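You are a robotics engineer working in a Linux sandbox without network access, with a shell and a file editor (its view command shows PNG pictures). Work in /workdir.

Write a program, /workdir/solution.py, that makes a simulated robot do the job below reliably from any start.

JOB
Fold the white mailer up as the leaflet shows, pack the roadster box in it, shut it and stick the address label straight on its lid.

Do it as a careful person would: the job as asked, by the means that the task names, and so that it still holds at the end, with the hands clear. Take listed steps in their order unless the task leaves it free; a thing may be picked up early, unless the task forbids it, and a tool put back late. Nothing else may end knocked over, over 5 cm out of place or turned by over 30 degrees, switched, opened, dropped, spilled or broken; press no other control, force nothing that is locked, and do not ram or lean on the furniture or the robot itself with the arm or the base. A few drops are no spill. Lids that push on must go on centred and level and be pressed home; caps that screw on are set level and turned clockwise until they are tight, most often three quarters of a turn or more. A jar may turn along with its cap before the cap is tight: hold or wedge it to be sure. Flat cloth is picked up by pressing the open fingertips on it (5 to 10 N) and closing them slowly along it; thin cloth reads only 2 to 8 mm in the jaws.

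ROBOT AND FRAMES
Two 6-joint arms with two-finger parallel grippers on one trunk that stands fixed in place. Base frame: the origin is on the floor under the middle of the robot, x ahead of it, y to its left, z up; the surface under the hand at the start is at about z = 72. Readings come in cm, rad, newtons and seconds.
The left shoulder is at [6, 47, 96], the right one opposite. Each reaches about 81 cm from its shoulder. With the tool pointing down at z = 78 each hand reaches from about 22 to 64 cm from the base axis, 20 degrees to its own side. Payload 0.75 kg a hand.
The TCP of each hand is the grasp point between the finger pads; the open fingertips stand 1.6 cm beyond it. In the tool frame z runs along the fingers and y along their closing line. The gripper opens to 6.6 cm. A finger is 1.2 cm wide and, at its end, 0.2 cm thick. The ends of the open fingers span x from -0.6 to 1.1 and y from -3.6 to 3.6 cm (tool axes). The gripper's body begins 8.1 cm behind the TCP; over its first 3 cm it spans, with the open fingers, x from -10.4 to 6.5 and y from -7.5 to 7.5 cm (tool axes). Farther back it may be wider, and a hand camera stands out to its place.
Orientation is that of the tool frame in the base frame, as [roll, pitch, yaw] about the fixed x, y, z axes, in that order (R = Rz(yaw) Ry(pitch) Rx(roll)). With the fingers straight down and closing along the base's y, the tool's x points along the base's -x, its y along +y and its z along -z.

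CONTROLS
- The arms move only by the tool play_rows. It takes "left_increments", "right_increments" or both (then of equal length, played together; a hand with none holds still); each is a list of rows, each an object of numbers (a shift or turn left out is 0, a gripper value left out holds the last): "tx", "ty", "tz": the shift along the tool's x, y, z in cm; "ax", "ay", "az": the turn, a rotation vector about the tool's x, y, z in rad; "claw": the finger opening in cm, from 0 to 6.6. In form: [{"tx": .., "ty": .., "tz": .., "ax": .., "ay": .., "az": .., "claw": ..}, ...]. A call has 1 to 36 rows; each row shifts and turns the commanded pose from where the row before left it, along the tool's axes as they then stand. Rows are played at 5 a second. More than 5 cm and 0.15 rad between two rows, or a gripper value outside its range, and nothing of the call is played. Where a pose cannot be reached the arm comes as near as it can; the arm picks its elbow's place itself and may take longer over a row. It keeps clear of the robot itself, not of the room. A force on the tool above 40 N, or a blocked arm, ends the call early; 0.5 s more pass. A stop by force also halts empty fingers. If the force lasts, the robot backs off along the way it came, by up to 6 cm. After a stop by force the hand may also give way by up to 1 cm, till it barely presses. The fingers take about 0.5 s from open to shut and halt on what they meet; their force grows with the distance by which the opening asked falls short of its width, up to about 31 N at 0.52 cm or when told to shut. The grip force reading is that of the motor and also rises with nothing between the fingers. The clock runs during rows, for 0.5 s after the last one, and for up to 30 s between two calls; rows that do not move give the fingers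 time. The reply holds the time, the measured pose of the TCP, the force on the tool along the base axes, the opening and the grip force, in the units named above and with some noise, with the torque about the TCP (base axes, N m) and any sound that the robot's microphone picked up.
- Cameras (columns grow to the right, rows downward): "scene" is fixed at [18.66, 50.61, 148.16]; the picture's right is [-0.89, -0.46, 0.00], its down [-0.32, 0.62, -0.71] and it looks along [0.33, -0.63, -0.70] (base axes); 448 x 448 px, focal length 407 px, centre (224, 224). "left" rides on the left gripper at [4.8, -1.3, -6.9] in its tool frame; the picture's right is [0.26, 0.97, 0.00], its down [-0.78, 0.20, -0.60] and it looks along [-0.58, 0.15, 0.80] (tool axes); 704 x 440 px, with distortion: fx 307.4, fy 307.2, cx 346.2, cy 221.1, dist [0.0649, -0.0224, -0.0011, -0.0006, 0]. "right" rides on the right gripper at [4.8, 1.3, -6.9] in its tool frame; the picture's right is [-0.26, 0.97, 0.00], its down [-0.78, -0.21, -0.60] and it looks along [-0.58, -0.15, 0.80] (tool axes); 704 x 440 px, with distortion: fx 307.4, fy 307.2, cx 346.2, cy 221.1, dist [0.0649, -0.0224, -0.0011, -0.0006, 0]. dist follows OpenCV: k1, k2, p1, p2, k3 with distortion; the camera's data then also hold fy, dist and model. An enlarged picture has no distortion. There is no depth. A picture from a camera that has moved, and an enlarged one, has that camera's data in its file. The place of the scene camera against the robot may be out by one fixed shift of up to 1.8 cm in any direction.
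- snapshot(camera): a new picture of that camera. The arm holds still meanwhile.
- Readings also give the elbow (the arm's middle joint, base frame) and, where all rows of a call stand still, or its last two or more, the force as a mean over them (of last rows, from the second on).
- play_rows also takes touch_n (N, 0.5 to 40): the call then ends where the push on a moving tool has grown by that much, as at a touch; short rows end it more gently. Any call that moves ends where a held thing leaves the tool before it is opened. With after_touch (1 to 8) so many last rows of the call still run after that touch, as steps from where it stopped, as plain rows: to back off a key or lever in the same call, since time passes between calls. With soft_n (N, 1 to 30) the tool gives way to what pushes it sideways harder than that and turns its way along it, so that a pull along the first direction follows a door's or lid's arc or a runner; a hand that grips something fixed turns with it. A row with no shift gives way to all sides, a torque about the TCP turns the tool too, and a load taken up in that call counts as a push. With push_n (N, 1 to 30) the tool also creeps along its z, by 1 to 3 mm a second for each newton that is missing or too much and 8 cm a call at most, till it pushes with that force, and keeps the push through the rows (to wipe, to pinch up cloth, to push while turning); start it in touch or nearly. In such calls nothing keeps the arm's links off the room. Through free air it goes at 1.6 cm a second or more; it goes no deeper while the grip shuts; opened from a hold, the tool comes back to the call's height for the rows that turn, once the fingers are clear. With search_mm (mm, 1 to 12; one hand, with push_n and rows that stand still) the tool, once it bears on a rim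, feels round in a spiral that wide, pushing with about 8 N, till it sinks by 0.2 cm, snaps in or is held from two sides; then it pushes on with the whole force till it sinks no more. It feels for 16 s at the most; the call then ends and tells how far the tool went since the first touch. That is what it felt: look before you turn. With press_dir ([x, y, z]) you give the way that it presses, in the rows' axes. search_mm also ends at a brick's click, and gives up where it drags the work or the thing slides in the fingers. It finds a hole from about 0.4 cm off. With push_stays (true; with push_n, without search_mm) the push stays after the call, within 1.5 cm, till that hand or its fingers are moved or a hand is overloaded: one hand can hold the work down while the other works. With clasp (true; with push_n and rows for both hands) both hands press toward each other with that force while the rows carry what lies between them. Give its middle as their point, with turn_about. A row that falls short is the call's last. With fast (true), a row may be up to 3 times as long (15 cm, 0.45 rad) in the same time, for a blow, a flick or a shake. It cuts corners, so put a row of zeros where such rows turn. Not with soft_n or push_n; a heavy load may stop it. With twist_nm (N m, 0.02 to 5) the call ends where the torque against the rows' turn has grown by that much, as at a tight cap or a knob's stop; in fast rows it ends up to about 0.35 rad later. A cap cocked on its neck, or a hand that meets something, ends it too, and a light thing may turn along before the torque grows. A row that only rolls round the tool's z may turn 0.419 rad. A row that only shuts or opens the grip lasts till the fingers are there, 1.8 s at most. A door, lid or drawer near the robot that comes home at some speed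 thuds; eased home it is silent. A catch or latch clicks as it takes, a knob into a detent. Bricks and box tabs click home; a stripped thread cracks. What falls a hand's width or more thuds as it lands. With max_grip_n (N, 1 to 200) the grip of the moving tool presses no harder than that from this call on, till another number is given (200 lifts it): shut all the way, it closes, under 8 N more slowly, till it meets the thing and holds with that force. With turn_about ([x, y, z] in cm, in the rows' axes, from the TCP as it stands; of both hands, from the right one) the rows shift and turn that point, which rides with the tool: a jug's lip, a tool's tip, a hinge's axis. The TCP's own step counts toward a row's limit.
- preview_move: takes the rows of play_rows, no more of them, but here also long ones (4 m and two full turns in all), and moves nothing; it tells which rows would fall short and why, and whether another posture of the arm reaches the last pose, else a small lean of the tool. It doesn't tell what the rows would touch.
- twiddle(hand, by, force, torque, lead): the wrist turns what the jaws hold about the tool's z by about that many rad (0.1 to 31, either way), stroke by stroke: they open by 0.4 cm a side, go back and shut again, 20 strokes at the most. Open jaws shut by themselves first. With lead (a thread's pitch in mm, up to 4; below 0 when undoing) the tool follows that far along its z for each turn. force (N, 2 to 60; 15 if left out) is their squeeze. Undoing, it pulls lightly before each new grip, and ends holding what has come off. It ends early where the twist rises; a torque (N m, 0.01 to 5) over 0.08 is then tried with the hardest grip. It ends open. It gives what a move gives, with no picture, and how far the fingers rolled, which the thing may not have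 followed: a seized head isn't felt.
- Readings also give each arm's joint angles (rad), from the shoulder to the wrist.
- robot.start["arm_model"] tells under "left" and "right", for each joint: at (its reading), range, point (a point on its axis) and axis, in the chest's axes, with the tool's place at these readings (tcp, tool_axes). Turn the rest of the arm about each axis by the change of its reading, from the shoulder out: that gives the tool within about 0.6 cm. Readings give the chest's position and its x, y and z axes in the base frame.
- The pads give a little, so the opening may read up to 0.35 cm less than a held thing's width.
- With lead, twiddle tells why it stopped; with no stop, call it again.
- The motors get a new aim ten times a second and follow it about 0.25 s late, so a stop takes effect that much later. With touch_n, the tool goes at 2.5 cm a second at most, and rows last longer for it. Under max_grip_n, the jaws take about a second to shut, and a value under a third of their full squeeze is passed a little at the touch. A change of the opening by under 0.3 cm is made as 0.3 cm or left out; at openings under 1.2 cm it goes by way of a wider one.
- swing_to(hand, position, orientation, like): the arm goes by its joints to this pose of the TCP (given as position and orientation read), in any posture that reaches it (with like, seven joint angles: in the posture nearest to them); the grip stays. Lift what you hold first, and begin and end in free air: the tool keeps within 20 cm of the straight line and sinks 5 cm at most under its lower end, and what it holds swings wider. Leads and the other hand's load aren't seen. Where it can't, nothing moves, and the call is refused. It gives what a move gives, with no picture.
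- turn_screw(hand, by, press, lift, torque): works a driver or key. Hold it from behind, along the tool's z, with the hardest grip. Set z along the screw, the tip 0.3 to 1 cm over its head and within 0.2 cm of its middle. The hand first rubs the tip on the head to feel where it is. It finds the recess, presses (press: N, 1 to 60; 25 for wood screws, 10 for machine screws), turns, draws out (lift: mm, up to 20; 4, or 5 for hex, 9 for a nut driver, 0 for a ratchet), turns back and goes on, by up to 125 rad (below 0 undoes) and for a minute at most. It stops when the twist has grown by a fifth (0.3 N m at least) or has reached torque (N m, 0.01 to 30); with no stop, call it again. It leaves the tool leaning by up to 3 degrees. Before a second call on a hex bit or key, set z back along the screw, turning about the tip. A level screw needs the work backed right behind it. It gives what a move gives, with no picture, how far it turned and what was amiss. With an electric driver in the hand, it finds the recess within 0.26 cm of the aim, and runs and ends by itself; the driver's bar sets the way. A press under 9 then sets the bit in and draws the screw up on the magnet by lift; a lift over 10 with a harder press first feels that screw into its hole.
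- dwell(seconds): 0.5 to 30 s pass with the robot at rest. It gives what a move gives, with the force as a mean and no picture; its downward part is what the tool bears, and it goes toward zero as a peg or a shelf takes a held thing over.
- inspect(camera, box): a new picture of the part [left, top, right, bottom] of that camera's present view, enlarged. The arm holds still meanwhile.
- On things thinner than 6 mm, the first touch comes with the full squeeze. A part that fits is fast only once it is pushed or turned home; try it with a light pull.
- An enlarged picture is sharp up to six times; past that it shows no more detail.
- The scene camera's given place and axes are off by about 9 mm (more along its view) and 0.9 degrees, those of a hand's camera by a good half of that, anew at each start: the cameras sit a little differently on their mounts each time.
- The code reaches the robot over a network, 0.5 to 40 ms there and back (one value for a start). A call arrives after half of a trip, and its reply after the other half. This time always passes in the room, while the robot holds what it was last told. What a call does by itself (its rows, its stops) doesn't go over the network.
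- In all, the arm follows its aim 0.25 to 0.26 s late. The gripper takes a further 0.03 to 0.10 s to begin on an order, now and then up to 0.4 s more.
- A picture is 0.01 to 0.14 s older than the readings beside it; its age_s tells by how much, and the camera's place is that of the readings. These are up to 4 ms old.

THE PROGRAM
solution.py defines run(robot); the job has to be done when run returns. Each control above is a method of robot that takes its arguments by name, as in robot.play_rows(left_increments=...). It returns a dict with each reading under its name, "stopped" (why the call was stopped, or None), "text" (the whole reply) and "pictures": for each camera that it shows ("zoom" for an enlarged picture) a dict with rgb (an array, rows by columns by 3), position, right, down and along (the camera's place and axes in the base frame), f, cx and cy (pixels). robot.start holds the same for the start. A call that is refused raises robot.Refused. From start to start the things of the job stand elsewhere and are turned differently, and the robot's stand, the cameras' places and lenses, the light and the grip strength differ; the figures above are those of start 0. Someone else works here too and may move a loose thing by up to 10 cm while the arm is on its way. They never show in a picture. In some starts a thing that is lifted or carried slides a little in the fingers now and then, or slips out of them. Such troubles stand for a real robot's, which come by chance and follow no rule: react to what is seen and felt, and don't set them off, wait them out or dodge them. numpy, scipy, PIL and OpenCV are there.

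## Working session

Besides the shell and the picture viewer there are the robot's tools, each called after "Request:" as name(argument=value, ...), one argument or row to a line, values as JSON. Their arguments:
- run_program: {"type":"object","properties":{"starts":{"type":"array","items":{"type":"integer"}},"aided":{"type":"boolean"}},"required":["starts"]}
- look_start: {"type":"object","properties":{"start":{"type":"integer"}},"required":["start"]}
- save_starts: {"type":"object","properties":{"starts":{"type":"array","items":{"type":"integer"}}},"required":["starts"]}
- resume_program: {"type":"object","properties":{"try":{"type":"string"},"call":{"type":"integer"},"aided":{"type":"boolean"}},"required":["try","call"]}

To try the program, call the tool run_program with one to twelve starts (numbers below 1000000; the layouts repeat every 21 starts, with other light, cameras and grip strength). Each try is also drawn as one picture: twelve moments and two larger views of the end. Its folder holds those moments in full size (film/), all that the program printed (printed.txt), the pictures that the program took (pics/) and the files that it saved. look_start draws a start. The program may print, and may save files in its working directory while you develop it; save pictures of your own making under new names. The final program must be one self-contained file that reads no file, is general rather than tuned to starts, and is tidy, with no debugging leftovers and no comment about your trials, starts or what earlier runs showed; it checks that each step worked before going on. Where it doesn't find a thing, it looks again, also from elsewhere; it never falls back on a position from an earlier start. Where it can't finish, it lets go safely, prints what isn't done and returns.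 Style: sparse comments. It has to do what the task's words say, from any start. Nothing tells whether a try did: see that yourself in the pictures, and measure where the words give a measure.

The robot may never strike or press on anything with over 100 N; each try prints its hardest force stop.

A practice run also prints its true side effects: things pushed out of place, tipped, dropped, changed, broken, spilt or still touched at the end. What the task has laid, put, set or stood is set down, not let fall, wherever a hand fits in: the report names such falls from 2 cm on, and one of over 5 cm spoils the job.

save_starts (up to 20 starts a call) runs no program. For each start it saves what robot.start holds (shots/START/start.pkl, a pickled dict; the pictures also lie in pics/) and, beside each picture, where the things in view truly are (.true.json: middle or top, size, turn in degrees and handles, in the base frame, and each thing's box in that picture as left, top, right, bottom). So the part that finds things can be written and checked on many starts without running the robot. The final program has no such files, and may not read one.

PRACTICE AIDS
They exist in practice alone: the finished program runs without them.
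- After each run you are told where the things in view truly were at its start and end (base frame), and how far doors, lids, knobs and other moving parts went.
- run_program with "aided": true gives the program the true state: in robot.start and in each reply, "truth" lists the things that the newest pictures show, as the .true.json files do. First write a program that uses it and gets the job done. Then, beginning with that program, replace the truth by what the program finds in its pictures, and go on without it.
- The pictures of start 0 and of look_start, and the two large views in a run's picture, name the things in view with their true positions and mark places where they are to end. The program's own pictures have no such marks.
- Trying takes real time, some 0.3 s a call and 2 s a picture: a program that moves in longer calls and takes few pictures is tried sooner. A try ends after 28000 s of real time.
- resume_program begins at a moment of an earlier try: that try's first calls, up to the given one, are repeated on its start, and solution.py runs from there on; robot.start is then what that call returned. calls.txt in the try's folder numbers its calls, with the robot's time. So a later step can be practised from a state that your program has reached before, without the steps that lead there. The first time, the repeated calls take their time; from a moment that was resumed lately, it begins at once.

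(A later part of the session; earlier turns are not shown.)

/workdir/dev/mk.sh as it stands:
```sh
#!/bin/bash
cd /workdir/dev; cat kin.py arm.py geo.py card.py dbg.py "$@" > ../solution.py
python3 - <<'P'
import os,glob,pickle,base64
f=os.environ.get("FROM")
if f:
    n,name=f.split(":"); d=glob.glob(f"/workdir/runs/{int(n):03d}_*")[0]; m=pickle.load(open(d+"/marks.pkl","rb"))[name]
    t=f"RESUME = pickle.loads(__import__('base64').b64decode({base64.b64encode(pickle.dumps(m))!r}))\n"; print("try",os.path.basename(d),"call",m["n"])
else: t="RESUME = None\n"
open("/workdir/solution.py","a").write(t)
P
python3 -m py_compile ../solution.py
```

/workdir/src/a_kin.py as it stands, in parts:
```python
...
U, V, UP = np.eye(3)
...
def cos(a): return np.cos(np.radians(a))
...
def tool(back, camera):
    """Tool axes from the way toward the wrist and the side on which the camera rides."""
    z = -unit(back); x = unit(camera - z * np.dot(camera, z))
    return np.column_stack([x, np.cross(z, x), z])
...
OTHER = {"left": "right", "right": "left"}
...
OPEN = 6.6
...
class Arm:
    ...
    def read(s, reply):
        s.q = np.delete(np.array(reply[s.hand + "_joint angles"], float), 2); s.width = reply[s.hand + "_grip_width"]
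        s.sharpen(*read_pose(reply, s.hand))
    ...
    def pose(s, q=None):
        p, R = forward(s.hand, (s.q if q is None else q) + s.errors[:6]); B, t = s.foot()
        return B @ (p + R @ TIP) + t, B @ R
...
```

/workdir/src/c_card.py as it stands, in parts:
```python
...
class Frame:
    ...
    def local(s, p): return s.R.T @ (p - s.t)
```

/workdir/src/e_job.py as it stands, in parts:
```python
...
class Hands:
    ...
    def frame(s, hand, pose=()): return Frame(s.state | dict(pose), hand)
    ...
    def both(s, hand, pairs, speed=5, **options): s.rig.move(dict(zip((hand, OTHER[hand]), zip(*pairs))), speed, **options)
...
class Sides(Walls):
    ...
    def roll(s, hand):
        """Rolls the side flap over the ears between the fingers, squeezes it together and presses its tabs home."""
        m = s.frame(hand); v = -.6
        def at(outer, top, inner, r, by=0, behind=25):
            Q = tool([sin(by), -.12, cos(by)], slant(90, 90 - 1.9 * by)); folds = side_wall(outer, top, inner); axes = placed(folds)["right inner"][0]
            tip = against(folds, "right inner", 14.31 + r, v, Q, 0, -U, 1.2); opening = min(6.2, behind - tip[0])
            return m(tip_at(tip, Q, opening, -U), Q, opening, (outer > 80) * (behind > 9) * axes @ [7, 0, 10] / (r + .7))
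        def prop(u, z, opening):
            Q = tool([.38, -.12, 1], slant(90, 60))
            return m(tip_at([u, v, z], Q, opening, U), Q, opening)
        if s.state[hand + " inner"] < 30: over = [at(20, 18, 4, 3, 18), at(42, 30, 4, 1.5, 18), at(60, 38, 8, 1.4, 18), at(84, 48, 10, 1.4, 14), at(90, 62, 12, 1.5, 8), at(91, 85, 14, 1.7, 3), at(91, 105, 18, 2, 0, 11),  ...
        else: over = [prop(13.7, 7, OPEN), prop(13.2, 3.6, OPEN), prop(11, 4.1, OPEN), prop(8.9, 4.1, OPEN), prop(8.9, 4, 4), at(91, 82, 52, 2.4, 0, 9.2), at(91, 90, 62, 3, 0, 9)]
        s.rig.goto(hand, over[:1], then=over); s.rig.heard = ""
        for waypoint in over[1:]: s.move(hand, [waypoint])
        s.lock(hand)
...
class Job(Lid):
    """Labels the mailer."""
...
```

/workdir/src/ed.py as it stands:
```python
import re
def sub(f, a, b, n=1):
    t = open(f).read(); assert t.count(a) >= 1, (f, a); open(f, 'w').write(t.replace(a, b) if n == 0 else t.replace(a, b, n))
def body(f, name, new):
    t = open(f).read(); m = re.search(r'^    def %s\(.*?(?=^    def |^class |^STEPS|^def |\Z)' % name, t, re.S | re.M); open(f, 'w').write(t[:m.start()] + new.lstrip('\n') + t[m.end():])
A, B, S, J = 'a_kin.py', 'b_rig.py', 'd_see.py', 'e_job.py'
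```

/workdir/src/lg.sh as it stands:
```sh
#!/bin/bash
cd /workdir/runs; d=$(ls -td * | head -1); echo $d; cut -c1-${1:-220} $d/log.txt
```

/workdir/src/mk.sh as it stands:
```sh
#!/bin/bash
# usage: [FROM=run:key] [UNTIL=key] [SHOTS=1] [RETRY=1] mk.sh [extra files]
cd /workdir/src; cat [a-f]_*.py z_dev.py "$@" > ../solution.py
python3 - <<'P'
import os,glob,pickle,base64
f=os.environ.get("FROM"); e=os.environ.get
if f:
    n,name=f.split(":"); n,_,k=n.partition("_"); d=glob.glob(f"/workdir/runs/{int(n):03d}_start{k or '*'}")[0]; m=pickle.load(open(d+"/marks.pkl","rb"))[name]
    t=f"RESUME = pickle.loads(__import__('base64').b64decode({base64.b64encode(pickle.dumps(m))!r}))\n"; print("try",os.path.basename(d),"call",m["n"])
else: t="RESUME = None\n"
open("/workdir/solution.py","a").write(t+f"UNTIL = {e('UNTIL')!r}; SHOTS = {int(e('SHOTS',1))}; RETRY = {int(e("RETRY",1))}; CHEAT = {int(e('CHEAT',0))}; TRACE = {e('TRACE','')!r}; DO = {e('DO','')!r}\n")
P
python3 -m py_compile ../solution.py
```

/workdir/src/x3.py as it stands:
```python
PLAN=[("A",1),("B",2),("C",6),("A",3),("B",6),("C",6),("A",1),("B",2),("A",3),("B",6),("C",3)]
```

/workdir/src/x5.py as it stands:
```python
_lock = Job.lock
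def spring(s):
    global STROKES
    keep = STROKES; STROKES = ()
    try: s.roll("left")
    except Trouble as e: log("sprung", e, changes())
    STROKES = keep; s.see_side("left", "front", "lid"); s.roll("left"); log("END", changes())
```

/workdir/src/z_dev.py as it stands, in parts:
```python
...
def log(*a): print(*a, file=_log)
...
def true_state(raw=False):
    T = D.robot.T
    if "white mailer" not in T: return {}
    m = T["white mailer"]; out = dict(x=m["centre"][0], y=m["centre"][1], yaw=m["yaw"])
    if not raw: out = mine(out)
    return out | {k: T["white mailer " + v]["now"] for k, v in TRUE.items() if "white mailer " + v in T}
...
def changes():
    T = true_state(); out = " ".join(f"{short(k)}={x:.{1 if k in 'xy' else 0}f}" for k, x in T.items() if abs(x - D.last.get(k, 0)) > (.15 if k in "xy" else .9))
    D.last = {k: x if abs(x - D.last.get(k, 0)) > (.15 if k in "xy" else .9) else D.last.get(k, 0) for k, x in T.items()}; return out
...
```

Request:
resume_program(
  try="130_start3",
  call=354,
  aided=true,
)

```text
start 3: the program ran to its end; ended at 594 s after 39 calls; force stops 1, the hardest at 47 N; side effects: parcel back is still touched; parcel left side is still touched; parcel right dust is still touched; picture: runs/135_start3/film.png
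truly, at the start (base frame, cm): white mailer middle [37.0, -5.6, 72.1], turned -107.0 degrees; roadster box middle [53.1, 20.5, 73.7], turned -110.0 degrees; white mailer inside top [37.4, -5.7, 72.3], turned -107.0 degrees; address label middle [51.1, -35.5, 79.5], turned -67.0 degrees; white mailer left wall top middle [41.1, 7.8, 72.1], turned to 0.0 degrees (shut 90.0, open 0.0); white mailer left inner wall middle [41.9, 10.3, 72.1], turned to 0.0 degrees (shut 90.0, open 0.0); white mailer left outer wall middle [40.3, 5.1, 72.1], turned to -0.0 degrees (shut 90.0, open 0.0); white mailer left front ear middle [33.0, 6.9, 72.1], turned to -0.0 degrees (shut 90.0, open 0.0); white mailer left back ear middle [47.3, 2.4, 72.1], turned to 0.0 degrees (shut 90.0, open 0.0); white mailer front wall middle [29.7, -3.4, 72.1], turned to 0.0 degrees (shut 90.0, open 0.0); white mailer left lid wing middle [54.3, -1.1, 72.1], turned to 0.0 degrees (shut 90.0, open 0.0); white mailer back wall middle [44.3, -7.9, 72.1], turned to -0.0 degrees (shut 90.0, open 0.0); white mailer right back ear middle [41.0, -18.1, 72.1], turned to 0.0 degrees (shut 90.0, open 0.0); white mailer right wall top middle [32.9, -19.0, 72.1], turned to 0.0 degrees (shut 90.0, open 0.0); white mailer right outer wall middle [33.7, -16.4, 72.1], turned to -0.0 degrees (shut 90.0, open 0.0); white mailer right inner wall middle [32.1, -21.5, 72.1], turned to 0.0 degrees (shut 90.0, open 0.0)
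truly, at the end (base frame, cm): white mailer middle [34.6, 2.8, 72.1], turned -89.0 degrees; roadster box middle [56.4, 21.2, 73.7], turned -90.0 degrees; white mailer inside top [35.0, 2.8, 72.3], turned -89.0 degrees; address label middle [51.1, -35.5, 79.5], turned -67.0 degrees; white mailer left wall top middle [34.4, 11.3, 77.2], turned to 52.6 degrees (shut 90.0, open 0.0); white mailer left inner wall middle [34.5, 8.9, 76.4], turned to 62.0 degrees (shut 90.0, open 0.0); white mailer right back ear middle [40.1, -7.8, 74.4], turned to -1.1 degrees (shut 90.0, open 0.0); white mailer left outer wall middle [34.4, 11.6, 74.6], turned to 90.7 degrees (shut 90.0, open 0.0); white mailer left front ear middle [31.2, 11.1, 74.6], turned to 92.6 degrees (shut 90.0, open 0.0); white mailer left back ear middle [37.4, 11.2, 74.3], turned to 94.5 degrees (shut 90.0, open 0.0); white mailer right lid wing middle [40.9, -6.5, 82.1], turned to 5.4 degrees (shut 90.0, open 0.0); white mailer right outer wall middle [34.9, -8.5, 72.2], turned to 0.9 degrees (shut 90.0, open 0.0); white mailer left lid wing middle [40.6, 12.3, 82.1], turned to 0.1 degrees (shut 90.0, open 0.0); white mailer back wall middle [39.8, 2.9, 74.6], turned to 92.0 degrees (shut 90.0, open 0.0); white mailer right wall top middle [34.9, -11.2, 72.2], turned to 1.2 degrees (shut 90.0, open 0.0); white mailer front wall middle [29.2, 2.7, 74.5], turned to 84.8 degrees (shut 90.0, open 0.0)
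truly, parts that move: white mailer left wall top turns from 90 (shut) to 0 (open) degrees: 0 at the start, 0 to 98 on the way, 52.6 at the end; white mailer left inner wall turns from 90 (shut) to 0 (open) degrees: 0 at the start, 0 to 107.6 on the way, 62 at the end; white mailer left outer wall turns from 90 (shut) to 0 (open) degrees: -0 at the start, -0 to 90.7 on the way, 90.7 at the end; white mailer left front ear turns from 90 (shut) to 0 (open) degrees: -0 at the start, -0 to 92.6 on the way, 92.6 at the end; white mailer left back ear turns from 90 (shut) to 0 (open) degrees: 0 at the start, 0 to 94.5 on the way, 94.5 at the end; white mailer front wall turns from 90 (shut) to 0 (open) degrees: 0 at the start, 0 to 88.1 on the way, 84.8 at the end; white mailer left lid wing turns from 90 (shut) to 0 (open) degrees: 0 at the start, 0 to 0.1 on the way, 0.1 at the end; white mailer back wall turns from 90 (shut) to 0 (open) degrees: -0 at the start, -0 to 92.1 on the way, 92 at the end
```

```bash
cd /workdir/src; ./lg.sh 170 | sed -n '/^sprung/,$p' | sed 's/| r \[[^w]*w0.2//'
```

```text
sprung the left wall did not click home 
  fit 382 r2.4 0.39 x=34.7+0.14 y=2.8+0.13 yaw=-89-0.9 LFE=90-10 LBE=90-6 LT=70+26 LI=107-13 RW=5-4 | F=86 lid=-15 LO=90 LT=96 LI=94
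     386 roll l [10.5 0.9 4.6] e[-0. -0. -0.2] w6.6 LFE=83 LBE=88 LO=51 LT=53 LI=62 
     387 roll l [8.5 0.9 5.4] e[0.1 -0.1 0.1] w6.6 LFE=85 LO=62 
     388 roll l [6.2 0.9 6. ] e[-0. -0.1 0.7] w6.6 LFE=90 LBE=90 LO=90 
     389 roll l [7. 0.9 5.6] e[-0.3 0.5 0.9] w4.0 x=35.0 y=2.4 lid=-14 LFE=89 LO=89 
     390 roll l [7.4 -0. 4.9] e[-0.4 0.6 1.4] w3.1 F=85 LFE=88 LO=82 
  ! 391 stops so far: 1, the hardest at 47 N stopped in row 2 (left hand): the force on the tool passed its limit at 47 N (the readings are from after the stop)
     391 roll l [6.9 -0.1 4.9] e[-0.8 0.5 1.5] w2.5 LFE=93 LBE=94 LO=91 
STOPPED move:209 < move:1169 < move:650 < roll:900 < g:1156 < spring:1232 < <module>:1 Trouble('stopped in row 2 (left hand): the force on the tool passed its limit at 47
     l tip [ 6.92 -0.05  4.94] err [-0.8   0.55  1.48] w 2.5
     r tip [7.49 5.48 2.82] err [0.62 0.34 0.02] w 0.18
```

```bash
cd /workdir/src; python3 - <<'E'
exec(open('ed.py').read())
sub(J, "[prop(13.7, 7, OPEN), prop(13.2, 3.6, OPEN), prop(11, 4.1, OPEN), prop(8.9, 4.1, OPEN), prop(8.9, 4, 4),", "[prop(13, 7, OPEN), prop(12.8, 3.8, OPEN), prop(11.3, 2.9, OPEN), prop(9, 2.7, OPEN), prop(9, 2.9, 4.2),")
E
FROM=130_3:roll_left DO='spring(s)' SHOTS=0 RETRY=0 TRACE=roll,lock ./mk.sh x5.py
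```

```text
try 130_start3 call 354
```

Request:
resume_program(
  try="130_start3",
  call=354,
  aided=true,
)

```text
start 3: the program ran to its end; ended at 681 s after 71 calls; force stops 0; side effects: parcel back is still touched; parcel right dust is still touched; picture: runs/136_start3/film.png
truly, at the start (base frame, cm): white mailer middle [37.0, -5.6, 72.1], turned -107.0 degrees; roadster box middle [53.1, 20.5, 73.7], turned -110.0 degrees; white mailer inside top [37.4, -5.7, 72.3], turned -107.0 degrees; address label middle [51.1, -35.5, 79.5], turned -67.0 degrees; white mailer left wall top middle [41.1, 7.8, 72.1], turned to 0.0 degrees (shut 90.0, open 0.0); white mailer left inner wall middle [41.9, 10.3, 72.1], turned to 0.0 degrees (shut 90.0, open 0.0); white mailer left outer wall middle [40.3, 5.1, 72.1], turned to -0.0 degrees (shut 90.0, open 0.0); white mailer left front ear middle [33.0, 6.9, 72.1], turned to -0.0 degrees (shut 90.0, open 0.0); white mailer left back ear middle [47.3, 2.4, 72.1], turned to 0.0 degrees (shut 90.0, open 0.0); white mailer front wall middle [29.7, -3.4, 72.1], turned to 0.0 degrees (shut 90.0, open 0.0); white mailer left lid wing middle [54.3, -1.1, 72.1], turned to 0.0 degrees (shut 90.0, open 0.0); white mailer back wall middle [44.3, -7.9, 72.1], turned to -0.0 degrees (shut 90.0, open 0.0); white mailer right back ear middle [41.0, -18.1, 72.1], turned to 0.0 degrees (shut 90.0, open 0.0); white mailer right wall top middle [32.9, -19.0, 72.1], turned to 0.0 degrees (shut 90.0, open 0.0); white mailer right outer wall middle [33.7, -16.4, 72.1], turned to -0.0 degrees (shut 90.0, open 0.0); white mailer right inner wall middle [32.1, -21.5, 72.1], turned to 0.0 degrees (shut 90.0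, open 0.0)
truly, at the end (base frame, cm): white mailer middle [34.5, 2.9, 72.2], turned -90.0 degrees; roadster box middle [56.4, 21.2, 73.7], turned -90.0 degrees; white mailer inside top [34.9, 2.9, 72.3], turned -90.0 degrees; address label middle [51.1, -35.5, 79.5], turned -67.0 degrees; white mailer right back ear middle [39.6, -7.9, 74.4], turned to -1.0 degrees (shut 90.0, open 0.0); white mailer left wall top middle [34.5, 11.4, 77.1], turned to 70.0 degrees (shut 90.0, open 0.0); white mailer right lid wing middle [40.5, -6.6, 82.1], turned to 4.8 degrees (shut 90.0, open 0.0); white mailer left inner wall middle [34.5, 10.9, 74.8], turned to 105.3 degrees (shut 90.0, open 0.0); white mailer left outer wall middle [34.5, 11.7, 74.6], turned to 89.5 degrees (shut 90.0, open 0.0); white mailer right outer wall middle [34.4, -8.4, 72.2], turned to 0.9 degrees (shut 90.0, open 0.0); white mailer left front ear middle [31.3, 11.4, 74.6], turned to 89.4 degrees (shut 90.0, open 0.0); white mailer left lid wing middle [40.8, 12.2, 82.0], turned to 0.1 degrees (shut 90.0, open 0.0); white mailer left back ear middle [37.4, 11.4, 74.3], turned to 89.5 degrees (shut 90.0, open 0.0); white mailer back wall middle [39.6, 2.8, 74.6], turned to 91.8 degrees (shut 90.0, open 0.0); white mailer right wall top middle [34.4, -11.1, 72.2], turned to 1.1 degrees (shut 90.0, open 0.0); white mailer lid middle [40.7, 2.8, 81.9], turned to -14.8 degrees (shut 90.0, open 0.0)
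truly, parts that move: white mailer left wall top turns from 90 (shut) to 0 (open) degrees: 0 at the start, 0 to 98.2 on the way, 70 at the end; white mailer left inner wall turns from 90 (shut) to 0 (open) degrees: 0 at the start, 0 to 110.5 on the way, 105.3 at the end; white mailer left outer wall turns from 90 (shut) to 0 (open) degrees: -0 at the start, -0 to 90.5 on the way, 89.5 at the end; white mailer left front ear turns from 90 (shut) to 0 (open) degrees: -0 at the start, -0 to 90.1 on the way, 89.4 at the end; white mailer left back ear turns from 90 (shut) to 0 (open) degrees: 0 at the start, 0 to 90 on the way, 89.5 at the end; white mailer front wall turns from 90 (shut) to 0 (open) degrees: 0 at the start, 0 to 88.1 on the way, 84.8 at the end; white mailer left lid wing turns from 90 (shut) to 0 (open) degrees: 0 at the start, 0 to 0.1 on the way, 0.1 at the end; white mailer back wall turns from 90 (shut) to 0 (open) degrees: -0 at the start, -0 to 92.1 on the way, 91.8 at the end
```

```bash
cd /workdir/src; ./lg.sh 170 | sed -n '/^sprung/,$p' | sed 's/| r \[[^w]*w0.2//'
```

```text
sprung the left wall did not click home 
  fit 386 r2.4 0.36 x=34.6+0.19 y=2.9+0.17 yaw=-89-1.1 F=86-3 LFE=89-9 LBE=90-6 LT=70+26 LI=106-12 RW=5-4 | F=83 lid=-15 LO=90 LT=96 LI=94
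     390 roll l [10.1 0.8 5. ] e[-0. -0.1 0. ] w6.6 y=2.9 LFE=83 LBE=88 LO=51 LT=52 LI=60 
     391 roll l [8.6 1. 4.2] e[-0. 0. 0.1] w6.6 LO=56 LT=56 LI=63 
     392 roll l [6.6 0.8 3.7] e[0.2 -0.1 -0.2] w6.6 F=85 LFE=88 LBE=89 LO=83 LT=52 LI=60 RW=5 
     393 roll l [7.4 0.5 3.6] e[0.1 0.1 -0.1] w4.2 y=2.6 LO=81 LT=57 LI=66 
     394 roll l [7.6 -0.4 3.5] e[-0.2 0.2 0.1] w2.8 LO=84 LT=49 LI=90 
     395 roll l [7.6 -0.5 2.5] e[-0.2 0.1 0.2] w2.5 LO=88 LT=66 
     396 lock l [7.8 -0.6 1.6] e[-0.3 0. 0.2] w1.8  LFE=89 LO=89 LT=73 LI=99 <89.1 73.3 sum 261.3>
     397 lock l [8. -0.5 1.7] e[-0.3 0.1 0.2] w1.4  LT=70 LI=108 <89.7 70.0 sum 267.5>
     398 lock l [8.2 -0.5 1.7] e[-0. 0.1 0.2] w2.5   <89.7 69.9 sum 266.7>
     399 lock l [8.4 -0.6 3.1] e[0.1 0. 0.1] w2.5  LI=106 <89.6 69.9 sum 265.5>
     400 lock l [8.8 -0.5 3.1] e[-0.2 0.1 0.3] w2.7  LI=110 <89.9 70.0 sum 270.0>
     401 lock l [8.1 -0.8 0.7] e[-0.2 -0.2 -0.3] w2.5  yaw=-90 LT=72 LI=101 <89.3 72.0 sum 262.6>
     402 lock l [8.1 -0.9 3.2] e[-0.2 -0.3 0.2] w2.5  yaw=-89 LT=68 LI=94 <88.2 68.0 sum 250.7>
     403 lock l [8.8 -0.6 3.1] e[-0.2 0. 0.3] w2.7  yaw=-90 LT=70 LI=110 RW=4 <89.9 69.5 sum 269.9>
     404 lock l [8.2 -0.8 0.7] e[-0.1 -0.2 -0.3] w2.5  LT=71 LI=103 <89.4 71.1 sum 263.7>
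     405 lock l [7.9 -0.8 3.2] e[-0.4 -0.2 0.2] w2.5  LO=88 LT=66 LI=92 RW=5 <87.8 66.1 sum 246.2>
     406 lock l [8.8 -0.5 2.9] e[-0.2 0.1 0.1] w2.6  yaw=-91 LO=90 LT=70 LI=110 <89.9 69.5 sum 269.9>
     407 lock l [8.2 -0.8 0.4] e[-0.1 -0.2 -0.6] w2.5  yaw=-90 LI=106 <89.5 70.2 sum 265.7>
     408 lock l [8. -0.7 3. ] e[-0.3 -0.1 -0. ] w2.5   <89.5 70.1 sum 265.6>
     409 lock l [8.9 -0.4 2.9] e[-0.1 0.2 0.1] w2.7  yaw=-91 LI=110 <89.9 70.2 sum 270.0>
     410 lock l [8.2 -0.8 0.3] e[-0.1 -0.2 -0.7] w2.5  yaw=-90 LI=106 <89.5 70.3 sum 265.3>
     411 lock l [8. -0.7 2.8] e[-0.3 -0.1 -0.2] w2.5   <89.4 70.2 sum 264.3>
     412 lock l [8.8 -0.5 2.8] e[-0.2 0.1 0. ] w2.7  LI=110 <89.9 70.2 sum 269.9>
     413 lock l [8.2 -0.8 0.3] e[-0.1 -0.2 -0.7] w2.4  LI=106 <89.5 70.0 sum 265.2>
     414 lock l [8. -0.7 2.8] e[-0.3 -0.1 -0.2] w2.5   <89.5 70.0 sum 264.9>
     415 lock l [8.7 -0.6 2.7] e[-0.3 -0. -0.1] w2.6  x=34.9 yaw=-91 LI=108 <89.7 70.3 sum 268.2>
     416 lock l [8.1 -0.9 0.3] e[-0.2 -0.3 -0.7] w2.5  yaw=-90 LT=71 LI=102 <89.3 70.9 sum 262.5>
     417 lock l [7.9 -0.9 2.6] e[-0.4 -0.3 -0.4] w2.5  LO=88 LT=68 LI=96 <88.3 67.6 sum 251.6>
     418 lock l [8.8 -0.5 2.6] e[-0.2 0.1 -0.2] w2.7  yaw=-91 LO=90 LT=70 LI=110 <89.9 69.9 sum 270.0>
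     419 lock l [8.2 -0.8 0.3] e[-0.1 -0.2 -0.7] w2.4  LI=106 <89.6 70.0 sum 265.9>
     420 lock l [7.9 -0.7 2.6] e[-0.4 -0.1 -0.4] w2.5  yaw=-90 <89.5 70.0 sum 265.0>
     421 lock l [8.8 -0.6 2.5] e[-0.2 -0. -0.3] w2.7  yaw=-91 LI=110 <89.9 70.3 sum 270.0>
     422 lock l [8.1 -0.7 0.3] e[-0.2 -0.1 -0.7] w2.4  LI=106 <89.5 70.0 sum 265.7>
     423 lock l [8.2 -0.6 7.7] e[-0.2 -0. -0.3] w3.5  yaw=-90 <89.5 70.0 sum 264.9>
STOPPED lock:913 < roll:901 < g:1156 < spring:1232 < <module>:1 Trouble('the left wall did not click home')
     l tip [ 8.21 -0.61  7.71] err [-0.24 -0.01 -0.29] w 3.53
     r tip [7.72 5.21 2.71] err [ 0.34 -0.15 -0.07] w 0.2
```

```bash
cd /workdir/src; cat > x4.py <<'E'
def lab(s, hand):
    m = s.frame(hand); held = s.arm[OTHER[hand]].pose(); R = tool([0, -.12, 1], V); v = -.6; arm = s.arm[hand]
    def at(opening, u, z, out=0, down=0): return m([u + opening / 2, v, z], R, opening, out * U - down * UP), (*held, None, m.R @ (-out * U - 15 * UP))
    def st():
        T = true_state(); a = [T[f"{hand} {k}"] for k in ("outer", "top", "inner")]; p = m.local(arm.pose()[0]); foot = 8.83 + 4.8 * cos(a[0]) + .68 * cos(a[0] + a[1]) + 4.6 * cos(sum(a))
        return f"<{a[1]:.1f} {foot:.2f} z{p[2]:.1f}>"
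    s.both(hand, [at(2.8, 6.2, 1.4), at(1.8, 7.2, 1.4)], 2); s.both(hand, [at(1.3, 7.7, 1.5)], 2, wait=2)
    face = m.local(arm.pose()[0])[0] + arm.width / 2 - .95; log("face", face, st()); s.both(hand, [at(2.4, face - .4, 1.5)], 3)
    for z, amp in PLAN:
        s.both(hand, [at(2.4, face - .3, z)], 3); out = st()
        for f in np.arange(2, 14.1, 1):
            if "click" in s.rig.heard: break
            s.both(hand, [at(2.4, face - .3 + f / 40, z + amp, f, -1)], 4); out += f" {f:.0f}" + st()
            s.both(hand, [at(2.4, face - .3 + f / 40, z - amp, f, .9 * f)], 4); out += st()
        log(z, amp, out)
    s.both(hand, [at(3.5, 6.7, 1.2), at(3.5, 6.7, 8)], 8, wait=1); log(changes())
Job.lock = lab
E
echo 'PLAN=[(2.6,.2),(2,.2),(3.2,.2)]' > x3.py; FROM=130_3:roll_left DO='s.roll("left")' SHOTS=0 RETRY=0 ./mk.sh x4.py x3.py
```

```text
try 130_start3 call 354
```

Request:
resume_program(
  try="130_start3",
  call=354,
  aided=true,
)

```text
start 3: the program ran to its end; ended at 624 s after 75 calls; force stops 0; side effects: parcel back is still touched; picture: runs/137_start3/film.png
truly, at the start (base frame, cm): white mailer middle [37.0, -5.6, 72.1], turned -107.0 degrees; roadster box middle [53.1, 20.5, 73.7], turned -110.0 degrees; white mailer inside top [37.4, -5.7, 72.3], turned -107.0 degrees; address label middle [51.1, -35.5, 79.5], turned -67.0 degrees; white mailer left wall top middle [41.1, 7.8, 72.1], turned to 0.0 degrees (shut 90.0, open 0.0); white mailer left inner wall middle [41.9, 10.3, 72.1], turned to 0.0 degrees (shut 90.0, open 0.0); white mailer left outer wall middle [40.3, 5.1, 72.1], turned to -0.0 degrees (shut 90.0, open 0.0); white mailer left front ear middle [33.0, 6.9, 72.1], turned to -0.0 degrees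 (shut 90.0, open 0.0); white mailer left back ear middle [47.3, 2.4, 72.1], turned to 0.0 degrees (shut 90.0, open 0.0); white mailer front wall middle [29.7, -3.4, 72.1], turned to 0.0 degrees (shut 90.0, open 0.0); white mailer left lid wing middle [54.3, -1.1, 72.1], turned to 0.0 degrees (shut 90.0, open 0.0); white mailer back wall middle [44.3, -7.9, 72.1], turned to -0.0 degrees (shut 90.0, open 0.0); white mailer right back ear middle [41.0, -18.1, 72.1], turned to 0.0 degrees (shut 90.0, open 0.0); white mailer right wall top middle [32.9, -19.0, 72.1], turned to 0.0 degrees (shut 90.0, open 0.0); white mailer right outer wall middle [33.7, -16.4, 72.1], turned to -0.0 degrees (shut 90.0, open 0.0); white mailer right inner wall middle [32.1, -21.5, 72.1], turned to 0.0 degrees (shut 90.0, open 0.0)
truly, at the end (base frame, cm): white mailer middle [33.5, 3.4, 72.3], turned -88.0 degrees; roadster box middle [56.4, 21.2, 73.7], turned -90.0 degrees; white mailer inside top [33.9, 3.4, 72.4], turned -88.0 degrees; address label middle [51.1, -35.5, 79.5], turned -67.0 degrees; white mailer right back ear middle [39.1, -7.2, 74.4], turned to -1.1 degrees (shut 90.0, open 0.0); white mailer left wall top middle [33.3, 11.8, 77.2], turned to 80.2 degrees (shut 90.0, open 0.0); white mailer left lid wing middle [39.8, 12.9, 82.1], turned to 0.1 degrees (shut 90.0, open 0.0); white mailer right outer wall middle [33.8, -7.9, 72.2], turned to 1.6 degrees (shut 90.0, open 0.0); white mailer right lid wing middle [40.4, -5.9, 82.0], turned to 1.4 degrees (shut 90.0, open 0.0); white mailer left inner wall middle [33.3, 11.5, 74.9], turned to 98.8 degrees (shut 90.0, open 0.0); white mailer left outer wall middle [33.3, 12.2, 74.7], turned to 89.5 degrees (shut 90.0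, open 0.0); white mailer left front ear middle [30.2, 11.8, 74.7], turned to 89.4 degrees (shut 90.0, open 0.0); white mailer left back ear middle [36.2, 11.9, 74.5], turned to 89.5 degrees (shut 90.0, open 0.0); white mailer right wall top middle [33.9, -10.6, 72.3], turned to 1.2 degrees (shut 90.0, open 0.0); white mailer back wall middle [38.7, 3.5, 74.6], turned to 91.5 degrees (shut 90.0, open 0.0); white mailer right inner wall middle [34.0, -13.3, 72.4], turned to 0.1 degrees (shut 90.0, open 0.0)
truly, parts that move: white mailer left wall top turns from 90 (shut) to 0 (open) degrees: 0 at the start, 0 to 98 on the way, 80.2 at the end; white mailer left inner wall turns from 90 (shut) to 0 (open) degrees: 0 at the start, 0 to 111 on the way, 98.8 at the end; white mailer left outer wall turns from 90 (shut) to 0 (open) degrees: -0 at the start, -0 to 90.5 on the way, 89.5 at the end; white mailer left front ear turns from 90 (shut) to 0 (open) degrees: -0 at the start, -0 to 90.1 on the way, 89.4 at the end; white mailer left back ear turns from 90 (shut) to 0 (open) degrees: 0 at the start, 0 to 90 on the way, 89.5 at the end; white mailer front wall turns from 90 (shut) to 0 (open) degrees: 0 at the start, 0 to 88.1 on the way, 86.2 at the end; white mailer left lid wing turns from 90 (shut) to 0 (open) degrees: 0 at the start, 0 to 0.1 on the way, 0.1 at the end; white mailer back wall turns from 90 (shut) to 0 (open) degrees: -0 at the start, -0 to 92.1 on the way, 91.5 at the end
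```

```bash
cd /workdir/src; ./lg.sh 900
```

```text
137_start3
  ! 368 stopped in row 3 (left hand): the held thing left the tool
face 7.478849200624507 <71.1 7.77 z2.0>
2.6 0.2 <71.0 7.77 z2.6> 2<71.2 7.77 z2.9><71.2 7.77 z2.7> 3<70.9 7.79 z2.8><70.8 7.88 z2.8> 4<70.7 7.90 z2.7><70.6 8.01 z2.5> 5<70.4 8.06 z2.7><70.3 8.20 z2.4> 6<69.8 8.20 z2.7><69.5 8.19 z2.3> 7<69.3 8.19 z2.7><69.3 8.20 z2.2> 8<69.1 8.19 z2.8><69.1 8.19 z2.3> 9<69.0 8.20 z2.7><69.1 8.20 z2.3> 10<69.0 8.20 z2.8><69.2 8.20 z2.2> 11<69.1 8.20 z2.8><69.2 8.20 z2.1> 12<69.1 8.20 z2.8><69.1 8.19 z2.2> 13<69.0 8.20 z2.8><69.1 8.19 z2.2> 14<69.0 8.20 z2.8><69.2 8.19 z2.2>
2 0.2 <69.3 7.21 z1.8> 2<71.4 7.73 z1.7><71.4 7.74 z1.7> 3<71.5 8.20 z1.7><74.5 8.08 z1.6> 4<76.4 8.20 z1.6><76.4 8.20 z1.5> 5<76.6 8.19 z1.9><76.7 8.20 z1.5> 6<76.8 8.20 z2.0><76.9 8.20 z1.5> 7<77.0 8.19 z1.8><77.4 8.19 z1.5> 8<77.7 8.19 z1.7><77.7 8.20 z1.5> 9<77.6 8.19 z1.9><77.9 8.20 z1.4> 10<78.1 8.20 z1.9><78.1 8.20 z1.5> 11<78.3 8.20 z1.8><78.5 8.20 z1.5> 12<78.6 8.20 z1.9><78.7 8.20 z1.5> 13<78.9 8.20 z2.0><79.1 8.20 z1.5> 14<79.5 8.20 z2.0><79.8 8.20 z1.5>
  ! 427 heard: click, click
3.2 0.2 <80.2 8.09 z3.3>
x=33.9 y=3.0 yaw=-88 F=86 B=92 lid=-16 LFE=89 LBE=90 LO=90 LT=80 LI=99 RFE=-20 RBE=-1 RW=1 RO=2 RT=1
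  label u 39.49 v 16.23 z 7.50 yaw 21 lid -16 flap -0
== end @429 sim 624 real 130 cpu 1
```

```bash
cd /workdir/src; cat > x4.py <<'E'
def lab(s, hand):
    m = s.frame(hand); held = s.arm[OTHER[hand]].pose(); R = tool([0, -.12, 1], V); v = -.6; arm = s.arm[hand]
    def at(opening, u, z, out=0, down=0): return m([u + opening / 2, v, z], R, opening, out * U - down * UP), (*held, None, m.R @ (-out * U - 15 * UP))
    def top(): return true_state()[hand + " top"]
    def st():
        T = true_state(); a = [T[f"{hand} {k}"] for k in ("outer", "top", "inner")]; foot = 8.83 + 4.8 * cos(a[0]) + .68 * cos(a[0] + a[1]) + 4.6 * cos(sum(a))
        return f"<{a[1]:.1f} {foot:.2f}>"
    s.both(hand, [at(2.8, 6.2, 1.4), at(1.8, 7.2, 1.4)], 2); s.both(hand, [at(1.3, 7.7, 1.5)], 2, wait=2)
    face = m.local(arm.pose()[0])[0] + arm.width / 2 - .95; log("face", face, st()); s.both(hand, [at(2.4, face - .4, 1.5)], 3)
    def on(f, z, down=0): return at(2.4, face - .4 + f / 25, z, f, down)
    for kind, z in PLAN:
        if "click" in s.rig.heard: break
        for k in range(3):
            if top() < 72: break
            s.both(hand, [on(0, 1), on(4 + 3 * k, 1), on(4 + 3 * k, 2.5, -6 - 3 * k)], 3); s.both(hand, [on(0, 2.5), on(-3, 2.5)], 3)
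        a = st(); s.both(hand, [on(0, z), on(8, z)], 3); a += st()
        if kind == "Z": s.both(hand, [on(f, z + dz, down) for f in np.linspace(6, -1, 12) for dz, down in ((.15, -1), (-.15, 2))], 4)
        if kind == "P": s.both(hand, [on(f, z) for f in np.linspace(6, -1, 36)], 4)
        if kind == "R": s.both(hand, [on(f, z - (6 - f) / 10, 1) for f in np.linspace(6, -1, 36)], 4)
        if kind == "U": s.both(hand, [on(f, z + (6 - f) / 10, -1) for f in np.linspace(6, -1, 36)], 4)
        log(kind, z, a, "->", st())
    s.both(hand, [at(3.5, 6.7, 1.2), at(3.5, 6.7, 8)], 8, wait=1); log(changes())
Job.lock = lab
E
echo 'PLAN=[("P",2),("Z",2),("R",2),("U",2),("P",3),("Z",3),("R",3)]*2' > x3.py; FROM=130_3:roll_left DO='s.roll("left")' SHOTS=0 RETRY=0 ./mk.sh x4.py x3.py
```

```text
try 130_start3 call 354
```

Request:
resume_program(
  try="130_start3",
  call=354,
  aided=true,
)

```text
start 3: the program ran to its end; ended at 683 s after 50 calls; force stops 0; side effects: parcel back is still touched; parcel right dust is still touched; picture: runs/138_start3/film.png
truly, at the start (base frame, cm): white mailer middle [37.0, -5.6, 72.1], turned -107.0 degrees; roadster box middle [53.1, 20.5, 73.7], turned -110.0 degrees; white mailer inside top [37.4, -5.7, 72.3], turned -107.0 degrees; address label middle [51.1, -35.5, 79.5], turned -67.0 degrees; white mailer left wall top middle [41.1, 7.8, 72.1], turned to 0.0 degrees (shut 90.0, open 0.0); white mailer left inner wall middle [41.9, 10.3, 72.1], turned to 0.0 degrees (shut 90.0, open 0.0); white mailer left outer wall middle [40.3, 5.1, 72.1], turned to -0.0 degrees (shut 90.0, open 0.0); white mailer left front ear middle [33.0, 6.9, 72.1], turned to -0.0 degrees (shut 90.0, open 0.0); white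 mailer left back ear middle [47.3, 2.4, 72.1], turned to 0.0 degrees (shut 90.0, open 0.0); white mailer front wall middle [29.7, -3.4, 72.1], turned to 0.0 degrees (shut 90.0, open 0.0); white mailer left lid wing middle [54.3, -1.1, 72.1], turned to 0.0 degrees (shut 90.0, open 0.0); white mailer back wall middle [44.3, -7.9, 72.1], turned to -0.0 degrees (shut 90.0, open 0.0); white mailer right back ear middle [41.0, -18.1, 72.1], turned to 0.0 degrees (shut 90.0, open 0.0); white mailer right wall top middle [32.9, -19.0, 72.1], turned to 0.0 degrees (shut 90.0, open 0.0); white mailer right outer wall middle [33.7, -16.4, 72.1], turned to -0.0 degrees (shut 90.0, open 0.0); white mailer right inner wall middle [32.1, -21.5, 72.1], turned to 0.0 degrees (shut 90.0, open 0.0)
truly, at the end (base frame, cm): white mailer middle [34.0, 3.2, 72.2], turned -90.0 degrees; roadster box middle [56.4, 21.2, 73.7], turned -90.0 degrees; white mailer inside top [34.4, 3.2, 72.3], turned -90.0 degrees; address label middle [51.1, -35.5, 79.5], turned -67.0 degrees; white mailer right back ear middle [39.3, -7.5, 74.4], turned to -1.0 degrees (shut 90.0, open 0.0); white mailer left inner wall middle [34.0, 12.5, 76.9], turned to 66.3 degrees (shut 90.0, open 0.0); white mailer left wall top middle [34.0, 14.9, 76.3], turned to 53.4 degrees (shut 90.0, open 0.0); white mailer right lid wing middle [40.3, -6.2, 82.1], turned to 4.4 degrees (shut 90.0, open 0.0); white mailer right outer wall middle [34.1, -8.1, 72.2], turned to 1.1 degrees (shut 90.0, open 0.0); white mailer left lid wing middle [40.3, 12.6, 82.0], turned to 0.1 degrees (shut 90.0, open 0.0); white mailer left front ear middle [30.8, 11.9, 74.6], turned to 83.3 degrees (shut 90.0, open 0.0); white mailer left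 outer wall middle [34.0, 13.5, 74.1], turned to 51.5 degrees (shut 90.0, open 0.0); white mailer left back ear middle [36.9, 11.8, 74.3], turned to 87.9 degrees (shut 90.0, open 0.0); white mailer back wall middle [39.2, 3.2, 74.6], turned to 92.0 degrees (shut 90.0, open 0.0); white mailer right wall top middle [34.2, -10.8, 72.3], turned to 1.1 degrees (shut 90.0, open 0.0); white mailer lid middle [40.3, 3.2, 81.9], turned to -15.1 degrees (shut 90.0, open 0.0)
truly, parts that move: white mailer left wall top turns from 90 (shut) to 0 (open) degrees: 0 at the start, 0 to 98 on the way, 53.4 at the end; white mailer left inner wall turns from 90 (shut) to 0 (open) degrees: 0 at the start, 0 to 113.1 on the way, 66.3 at the end; white mailer left outer wall turns from 90 (shut) to 0 (open) degrees: -0 at the start, -0 to 90.5 on the way, 51.5 at the end; white mailer left front ear turns from 90 (shut) to 0 (open) degrees: -0 at the start, -0 to 90.1 on the way, 83.3 at the end; white mailer left back ear turns from 90 (shut) to 0 (open) degrees: 0 at the start, 0 to 90 on the way, 87.9 at the end; white mailer front wall turns from 90 (shut) to 0 (open) degrees: 0 at the start, 0 to 88.1 on the way, 86.2 at the end; white mailer left lid wing turns from 90 (shut) to 0 (open) degrees: 0 at the start, 0 to 0.1 on the way, 0.1 at the end; white mailer back wall turns from 90 (shut) to 0 (open) degrees: -0 at the start, -0 to 92.1 on the way, 92 at the end
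```

```bash
cd /workdir/src; ./lg.sh 200
```

```text
138_start3
  ! 368 stopped in row 3 (left hand): the held thing left the tool
face 7.633900883740494 <70.8 7.93>
P 2 <70.7 7.89><70.4 8.20> -> <70.1 7.81>
Z 2 <70.1 7.81><69.7 8.20> -> <69.2 6.86>
R 2 <69.2 6.86><69.9 8.20> -> <72.0 7.25>
U 2 <69.0 6.53><70.5 7.81> -> <69.5 6.27>
P 3 <69.5 6.27><69.7 8.19> -> <69.5 6.20>
Z 3 <69.5 6.20><69.9 8.19> -> <66.1 5.73>
R 3 <66.1 5.73><66.8 8.20> -> <70.4 6.61>
P 2 <70.4 6.61><70.8 7.76> -> <70.0 8.09>
Z 2 <70.0 8.09><70.0 8.20> -> <68.5 6.57>
R 2 <68.5 6.57><70.1 8.18> -> <70.3 6.84>
U 2 <70.3 6.84><69.9 8.20> -> <68.1 6.01>
P 3 <68.1 6.01><69.7 8.19> -> <67.2 6.09>
Z 3 <67.2 6.09><70.0 8.18> -> <67.3 5.89>
R 3 <67.3 5.89><70.1 8.17> -> <70.1 6.41>
x=34.4 y=2.8 yaw=-90 F=86 B=92 lid=-15 LFE=83 LBE=88 LO=52 LT=53 LI=66 RFE=-20 RBE=-1 RW=4 RO=1 RT=1
  label u 38.70 v 17.10 z 7.50 yaw 23 lid -15 flap -0
== end @404 sim 683 real 194 cpu 1
```

```bash
cd /workdir/src; cat > x4.py <<'E'
def lab(s, hand):
    m = s.frame(hand); held = s.arm[OTHER[hand]].pose(); R = tool([0, -.12, 1], V); v = -.6; arm = s.arm[hand]
    def at(opening, u, z, out=0, down=0): return m([u + opening / 2, v, z], R, opening, out * U - down * UP), (*held, None, m.R @ (-out * U - 15 * UP))
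    def top(): return true_state()[hand + " top"]
    def st():
        T = true_state(); a = [T[f"{hand} {k}"] for k in ("outer", "top", "inner")]; foot = 8.83 + 4.8 * cos(a[0]) + .68 * cos(a[0] + a[1]) + 4.6 * cos(sum(a))
        return f"<{a[0]:.1f} {a[1]:.1f} {foot:.2f} w{arm.width:.2f} z{m.local(arm.pose()[0])[2]:.1f}>"
    s.both(hand, [at(2.8, 6.2, 1.4), at(1.8, 7.2, 1.4)], 2); s.both(hand, [at(1.3, 7.7, 1.5)], 2, wait=2)
    outside = m.local(arm.pose()[0])[0] + arm.width / 2; log("outside", outside, st())
    def on(w, z, down=0, bias=4): return at(w, outside - w, z, -bias, down)
    for w in PLAN:
        if "click" in s.rig.heard: break
        s.both(hand, [on(1.6, 1.2)], 4); s.both(hand, [on(1.6, 2.2)], 4); a = st()
        own, other = on(w, 2.2); arm.claw = w; s.both(hand, [(own, other)], 4, wait=3); a += st()
        s.both(hand, [on(w, 2, 4), on(w, .8, 5)], 1, wait=2); log(w, a, st())
    s.both(hand, [at(3.5, 6.7, 1.2), at(3.5, 6.7, 8)], 8, wait=1); log(changes())
Job.lock = lab
E
echo 'PLAN=[1.25,1.18,1.12,1.06,1.0,.95,.9,.85,.8,.7]' > x3.py; FROM=130_3:roll_left DO='s.roll("left")' SHOTS=0 RETRY=0 ./mk.sh x4.py x3.py
```

```text
try 130_start3 call 354
```

Request:
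resume_program(
  try="130_start3",
  call=354,
  aided=true,
)

```text
start 3: the program ran to its end; ended at 618 s after 56 calls; force stops 0; side effects: parcel back is still touched; parcel right dust is still touched; picture: runs/139_start3/film.png
truly, at the start (base frame, cm): white mailer middle [37.0, -5.6, 72.1], turned -107.0 degrees; roadster box middle [53.1, 20.5, 73.7], turned -110.0 degrees; white mailer inside top [37.4, -5.7, 72.3], turned -107.0 degrees; address label middle [51.1, -35.5, 79.5], turned -67.0 degrees; white mailer left wall top middle [41.1, 7.8, 72.1], turned to 0.0 degrees (shut 90.0, open 0.0); white mailer left inner wall middle [41.9, 10.3, 72.1], turned to 0.0 degrees (shut 90.0, open 0.0); white mailer left outer wall middle [40.3, 5.1, 72.1], turned to -0.0 degrees (shut 90.0, open 0.0); white mailer left front ear middle [33.0, 6.9, 72.1], turned to -0.0 degrees (shut 90.0, open 0.0); white mailer left back ear middle [47.3, 2.4, 72.1], turned to 0.0 degrees (shut 90.0, open 0.0); white mailer front wall middle [29.7, -3.4, 72.1], turned to 0.0 degrees (shut 90.0, open 0.0); white mailer left lid wing middle [54.3, -1.1, 72.1], turned to 0.0 degrees (shut 90.0, open 0.0); white mailer back wall middle [44.3, -7.9, 72.1], turned to -0.0 degrees (shut 90.0, open 0.0); white mailer right back ear middle [41.0, -18.1, 72.1], turned to 0.0 degrees (shut 90.0, open 0.0); white mailer right wall top middle [32.9, -19.0, 72.1], turned to 0.0 degrees (shut 90.0, open 0.0); white mailer right outer wall middle [33.7, -16.4, 72.1], turned to -0.0 degrees (shut 90.0, open 0.0); white mailer right inner wall middle [32.1, -21.5, 72.1], turned to 0.0 degrees (shut 90.0, open 0.0)
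truly, at the end (base frame, cm): white mailer middle [34.6, 3.0, 72.1], turned -89.0 degrees; roadster box middle [56.4, 21.2, 73.7], turned -90.0 degrees; white mailer inside top [35.0, 3.0, 72.3], turned -89.0 degrees; address label middle [51.1, -35.5, 79.5], turned -67.0 degrees; white mailer right back ear middle [40.0, -7.7, 74.4], turned to -1.1 degrees (shut 90.0, open 0.0); white mailer left wall top middle [34.5, 11.5, 77.0], turned to 80.3 degrees (shut 90.0, open 0.0); white mailer right lid wing middle [40.9, -6.3, 82.1], turned to 5.6 degrees (shut 90.0, open 0.0); white mailer right outer wall middle [34.8, -8.3, 72.2], turned to 0.9 degrees (shut 90.0, open 0.0); white mailer left inner wall middle [34.5, 11.2, 74.7], turned to 100.0 degrees (shut 90.0, open 0.0); white mailer left lid wing middle [40.7, 12.5, 82.0], turned to 0.1 degrees (shut 90.0, open 0.0); white mailer left outer wall middle [34.5, 11.8, 74.6], turned to 89.6 degrees (shut 90.0, open 0.0); white mailer left front ear middle [31.4, 11.4, 74.5], turned to 89.4 degrees (shut 90.0, open 0.0); white mailer back wall middle [39.8, 3.1, 74.6], turned to 91.6 degrees (shut 90.0, open 0.0); white mailer left back ear middle [37.4, 11.5, 74.4], turned to 89.5 degrees (shut 90.0, open 0.0); white mailer right wall top middle [34.9, -11.0, 72.2], turned to 1.2 degrees (shut 90.0, open 0.0); white mailer lid middle [40.9, 3.1, 81.9], turned to -14.2 degrees (shut 90.0, open 0.0)
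truly, parts that move: white mailer left wall top turns from 90 (shut) to 0 (open) degrees: 0 at the start, 0 to 98.2 on the way, 80.3 at the end; white mailer left inner wall turns from 90 (shut) to 0 (open) degrees: 0 at the start, 0 to 110.3 on the way, 100 at the end; white mailer left outer wall turns from 90 (shut) to 0 (open) degrees: -0 at the start, -0 to 90.5 on the way, 89.6 at the end; white mailer left front ear turns from 90 (shut) to 0 (open) degrees: -0 at the start, -0 to 90.1 on the way, 89.4 at the end; white mailer left back ear turns from 90 (shut) to 0 (open) degrees: 0 at the start, 0 to 90 on the way, 89.5 at the end; white mailer front wall turns from 90 (shut) to 0 (open) degrees: 0 at the start, 0 to 88.1 on the way, 87.8 at the end; white mailer left lid wing turns from 90 (shut) to 0 (open) degrees: 0 at the start, 0 to 0.1 on the way, 0.1 at the end; white mailer back wall turns from 90 (shut) to 0 (open) degrees: -0 at the start, -0 to 92.1 on the way, 91.6 at the end
```

```bash
cd /workdir/src; ./lg.sh 200
```

```text
139_start3
  ! 368 stopped in row 3 (left hand): the held thing left the tool
outside 8.452472973224525 <89.5 70.9 7.85 w1.37 z1.9>
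1.25 <89.5 70.2 7.83 w1.75 z1.9><89.3 70.4 7.67 w1.30 z2.1> <89.6 70.8 7.88 w1.24 z0.6>
1.18 <89.5 70.2 7.86 w1.60 z2.0><89.4 69.6 7.72 w1.22 z2.3> <89.7 69.9 7.99 w1.12 z0.6>
  ! 382 stopped in row 3 (left hand): the held thing left the tool
1.12 <89.1 71.7 7.49 w1.49 z1.8><89.5 70.8 7.85 w1.15 z2.2> <89.6 70.7 7.96 w1.15 z0.9>
  ! 390 stopped in row 6 (left hand): the held thing left the tool
1.06 <89.6 70.1 7.92 w1.48 z2.1><89.9 69.1 7.81 w1.13 z2.5> <89.8 70.1 8.07 w1.06 z0.6>
1.0 <89.5 70.0 7.79 w1.64 z2.0><89.5 68.7 7.79 w1.28 z2.3> <89.9 69.5 8.11 w1.01 z0.7>
0.95 <89.8 69.5 8.08 w1.66 z2.1><89.8 69.5 8.08 w0.97 z2.2> <89.9 69.6 8.15 w0.97 z0.8>
  ! 404 stopped in row 3 (left hand): the held thing left the tool
  ! 408 heard: click, click
0.9 <89.6 70.0 7.91 w1.66 z2.1><89.9 70.8 8.20 w0.92 z2.3> <89.6 80.3 8.20 w0.94 z1.0>
x=35.0 y=2.6 yaw=-89 F=88 B=92 lid=-14 LFE=89 LBE=90 LO=90 LT=80 LI=100 RFE=-20 RBE=-1 RW=6 RT=1
  label u 38.78 v 15.83 z 7.50 yaw 22 lid -14 flap -0
== end @410 sim 618 real 108 cpu 1
```

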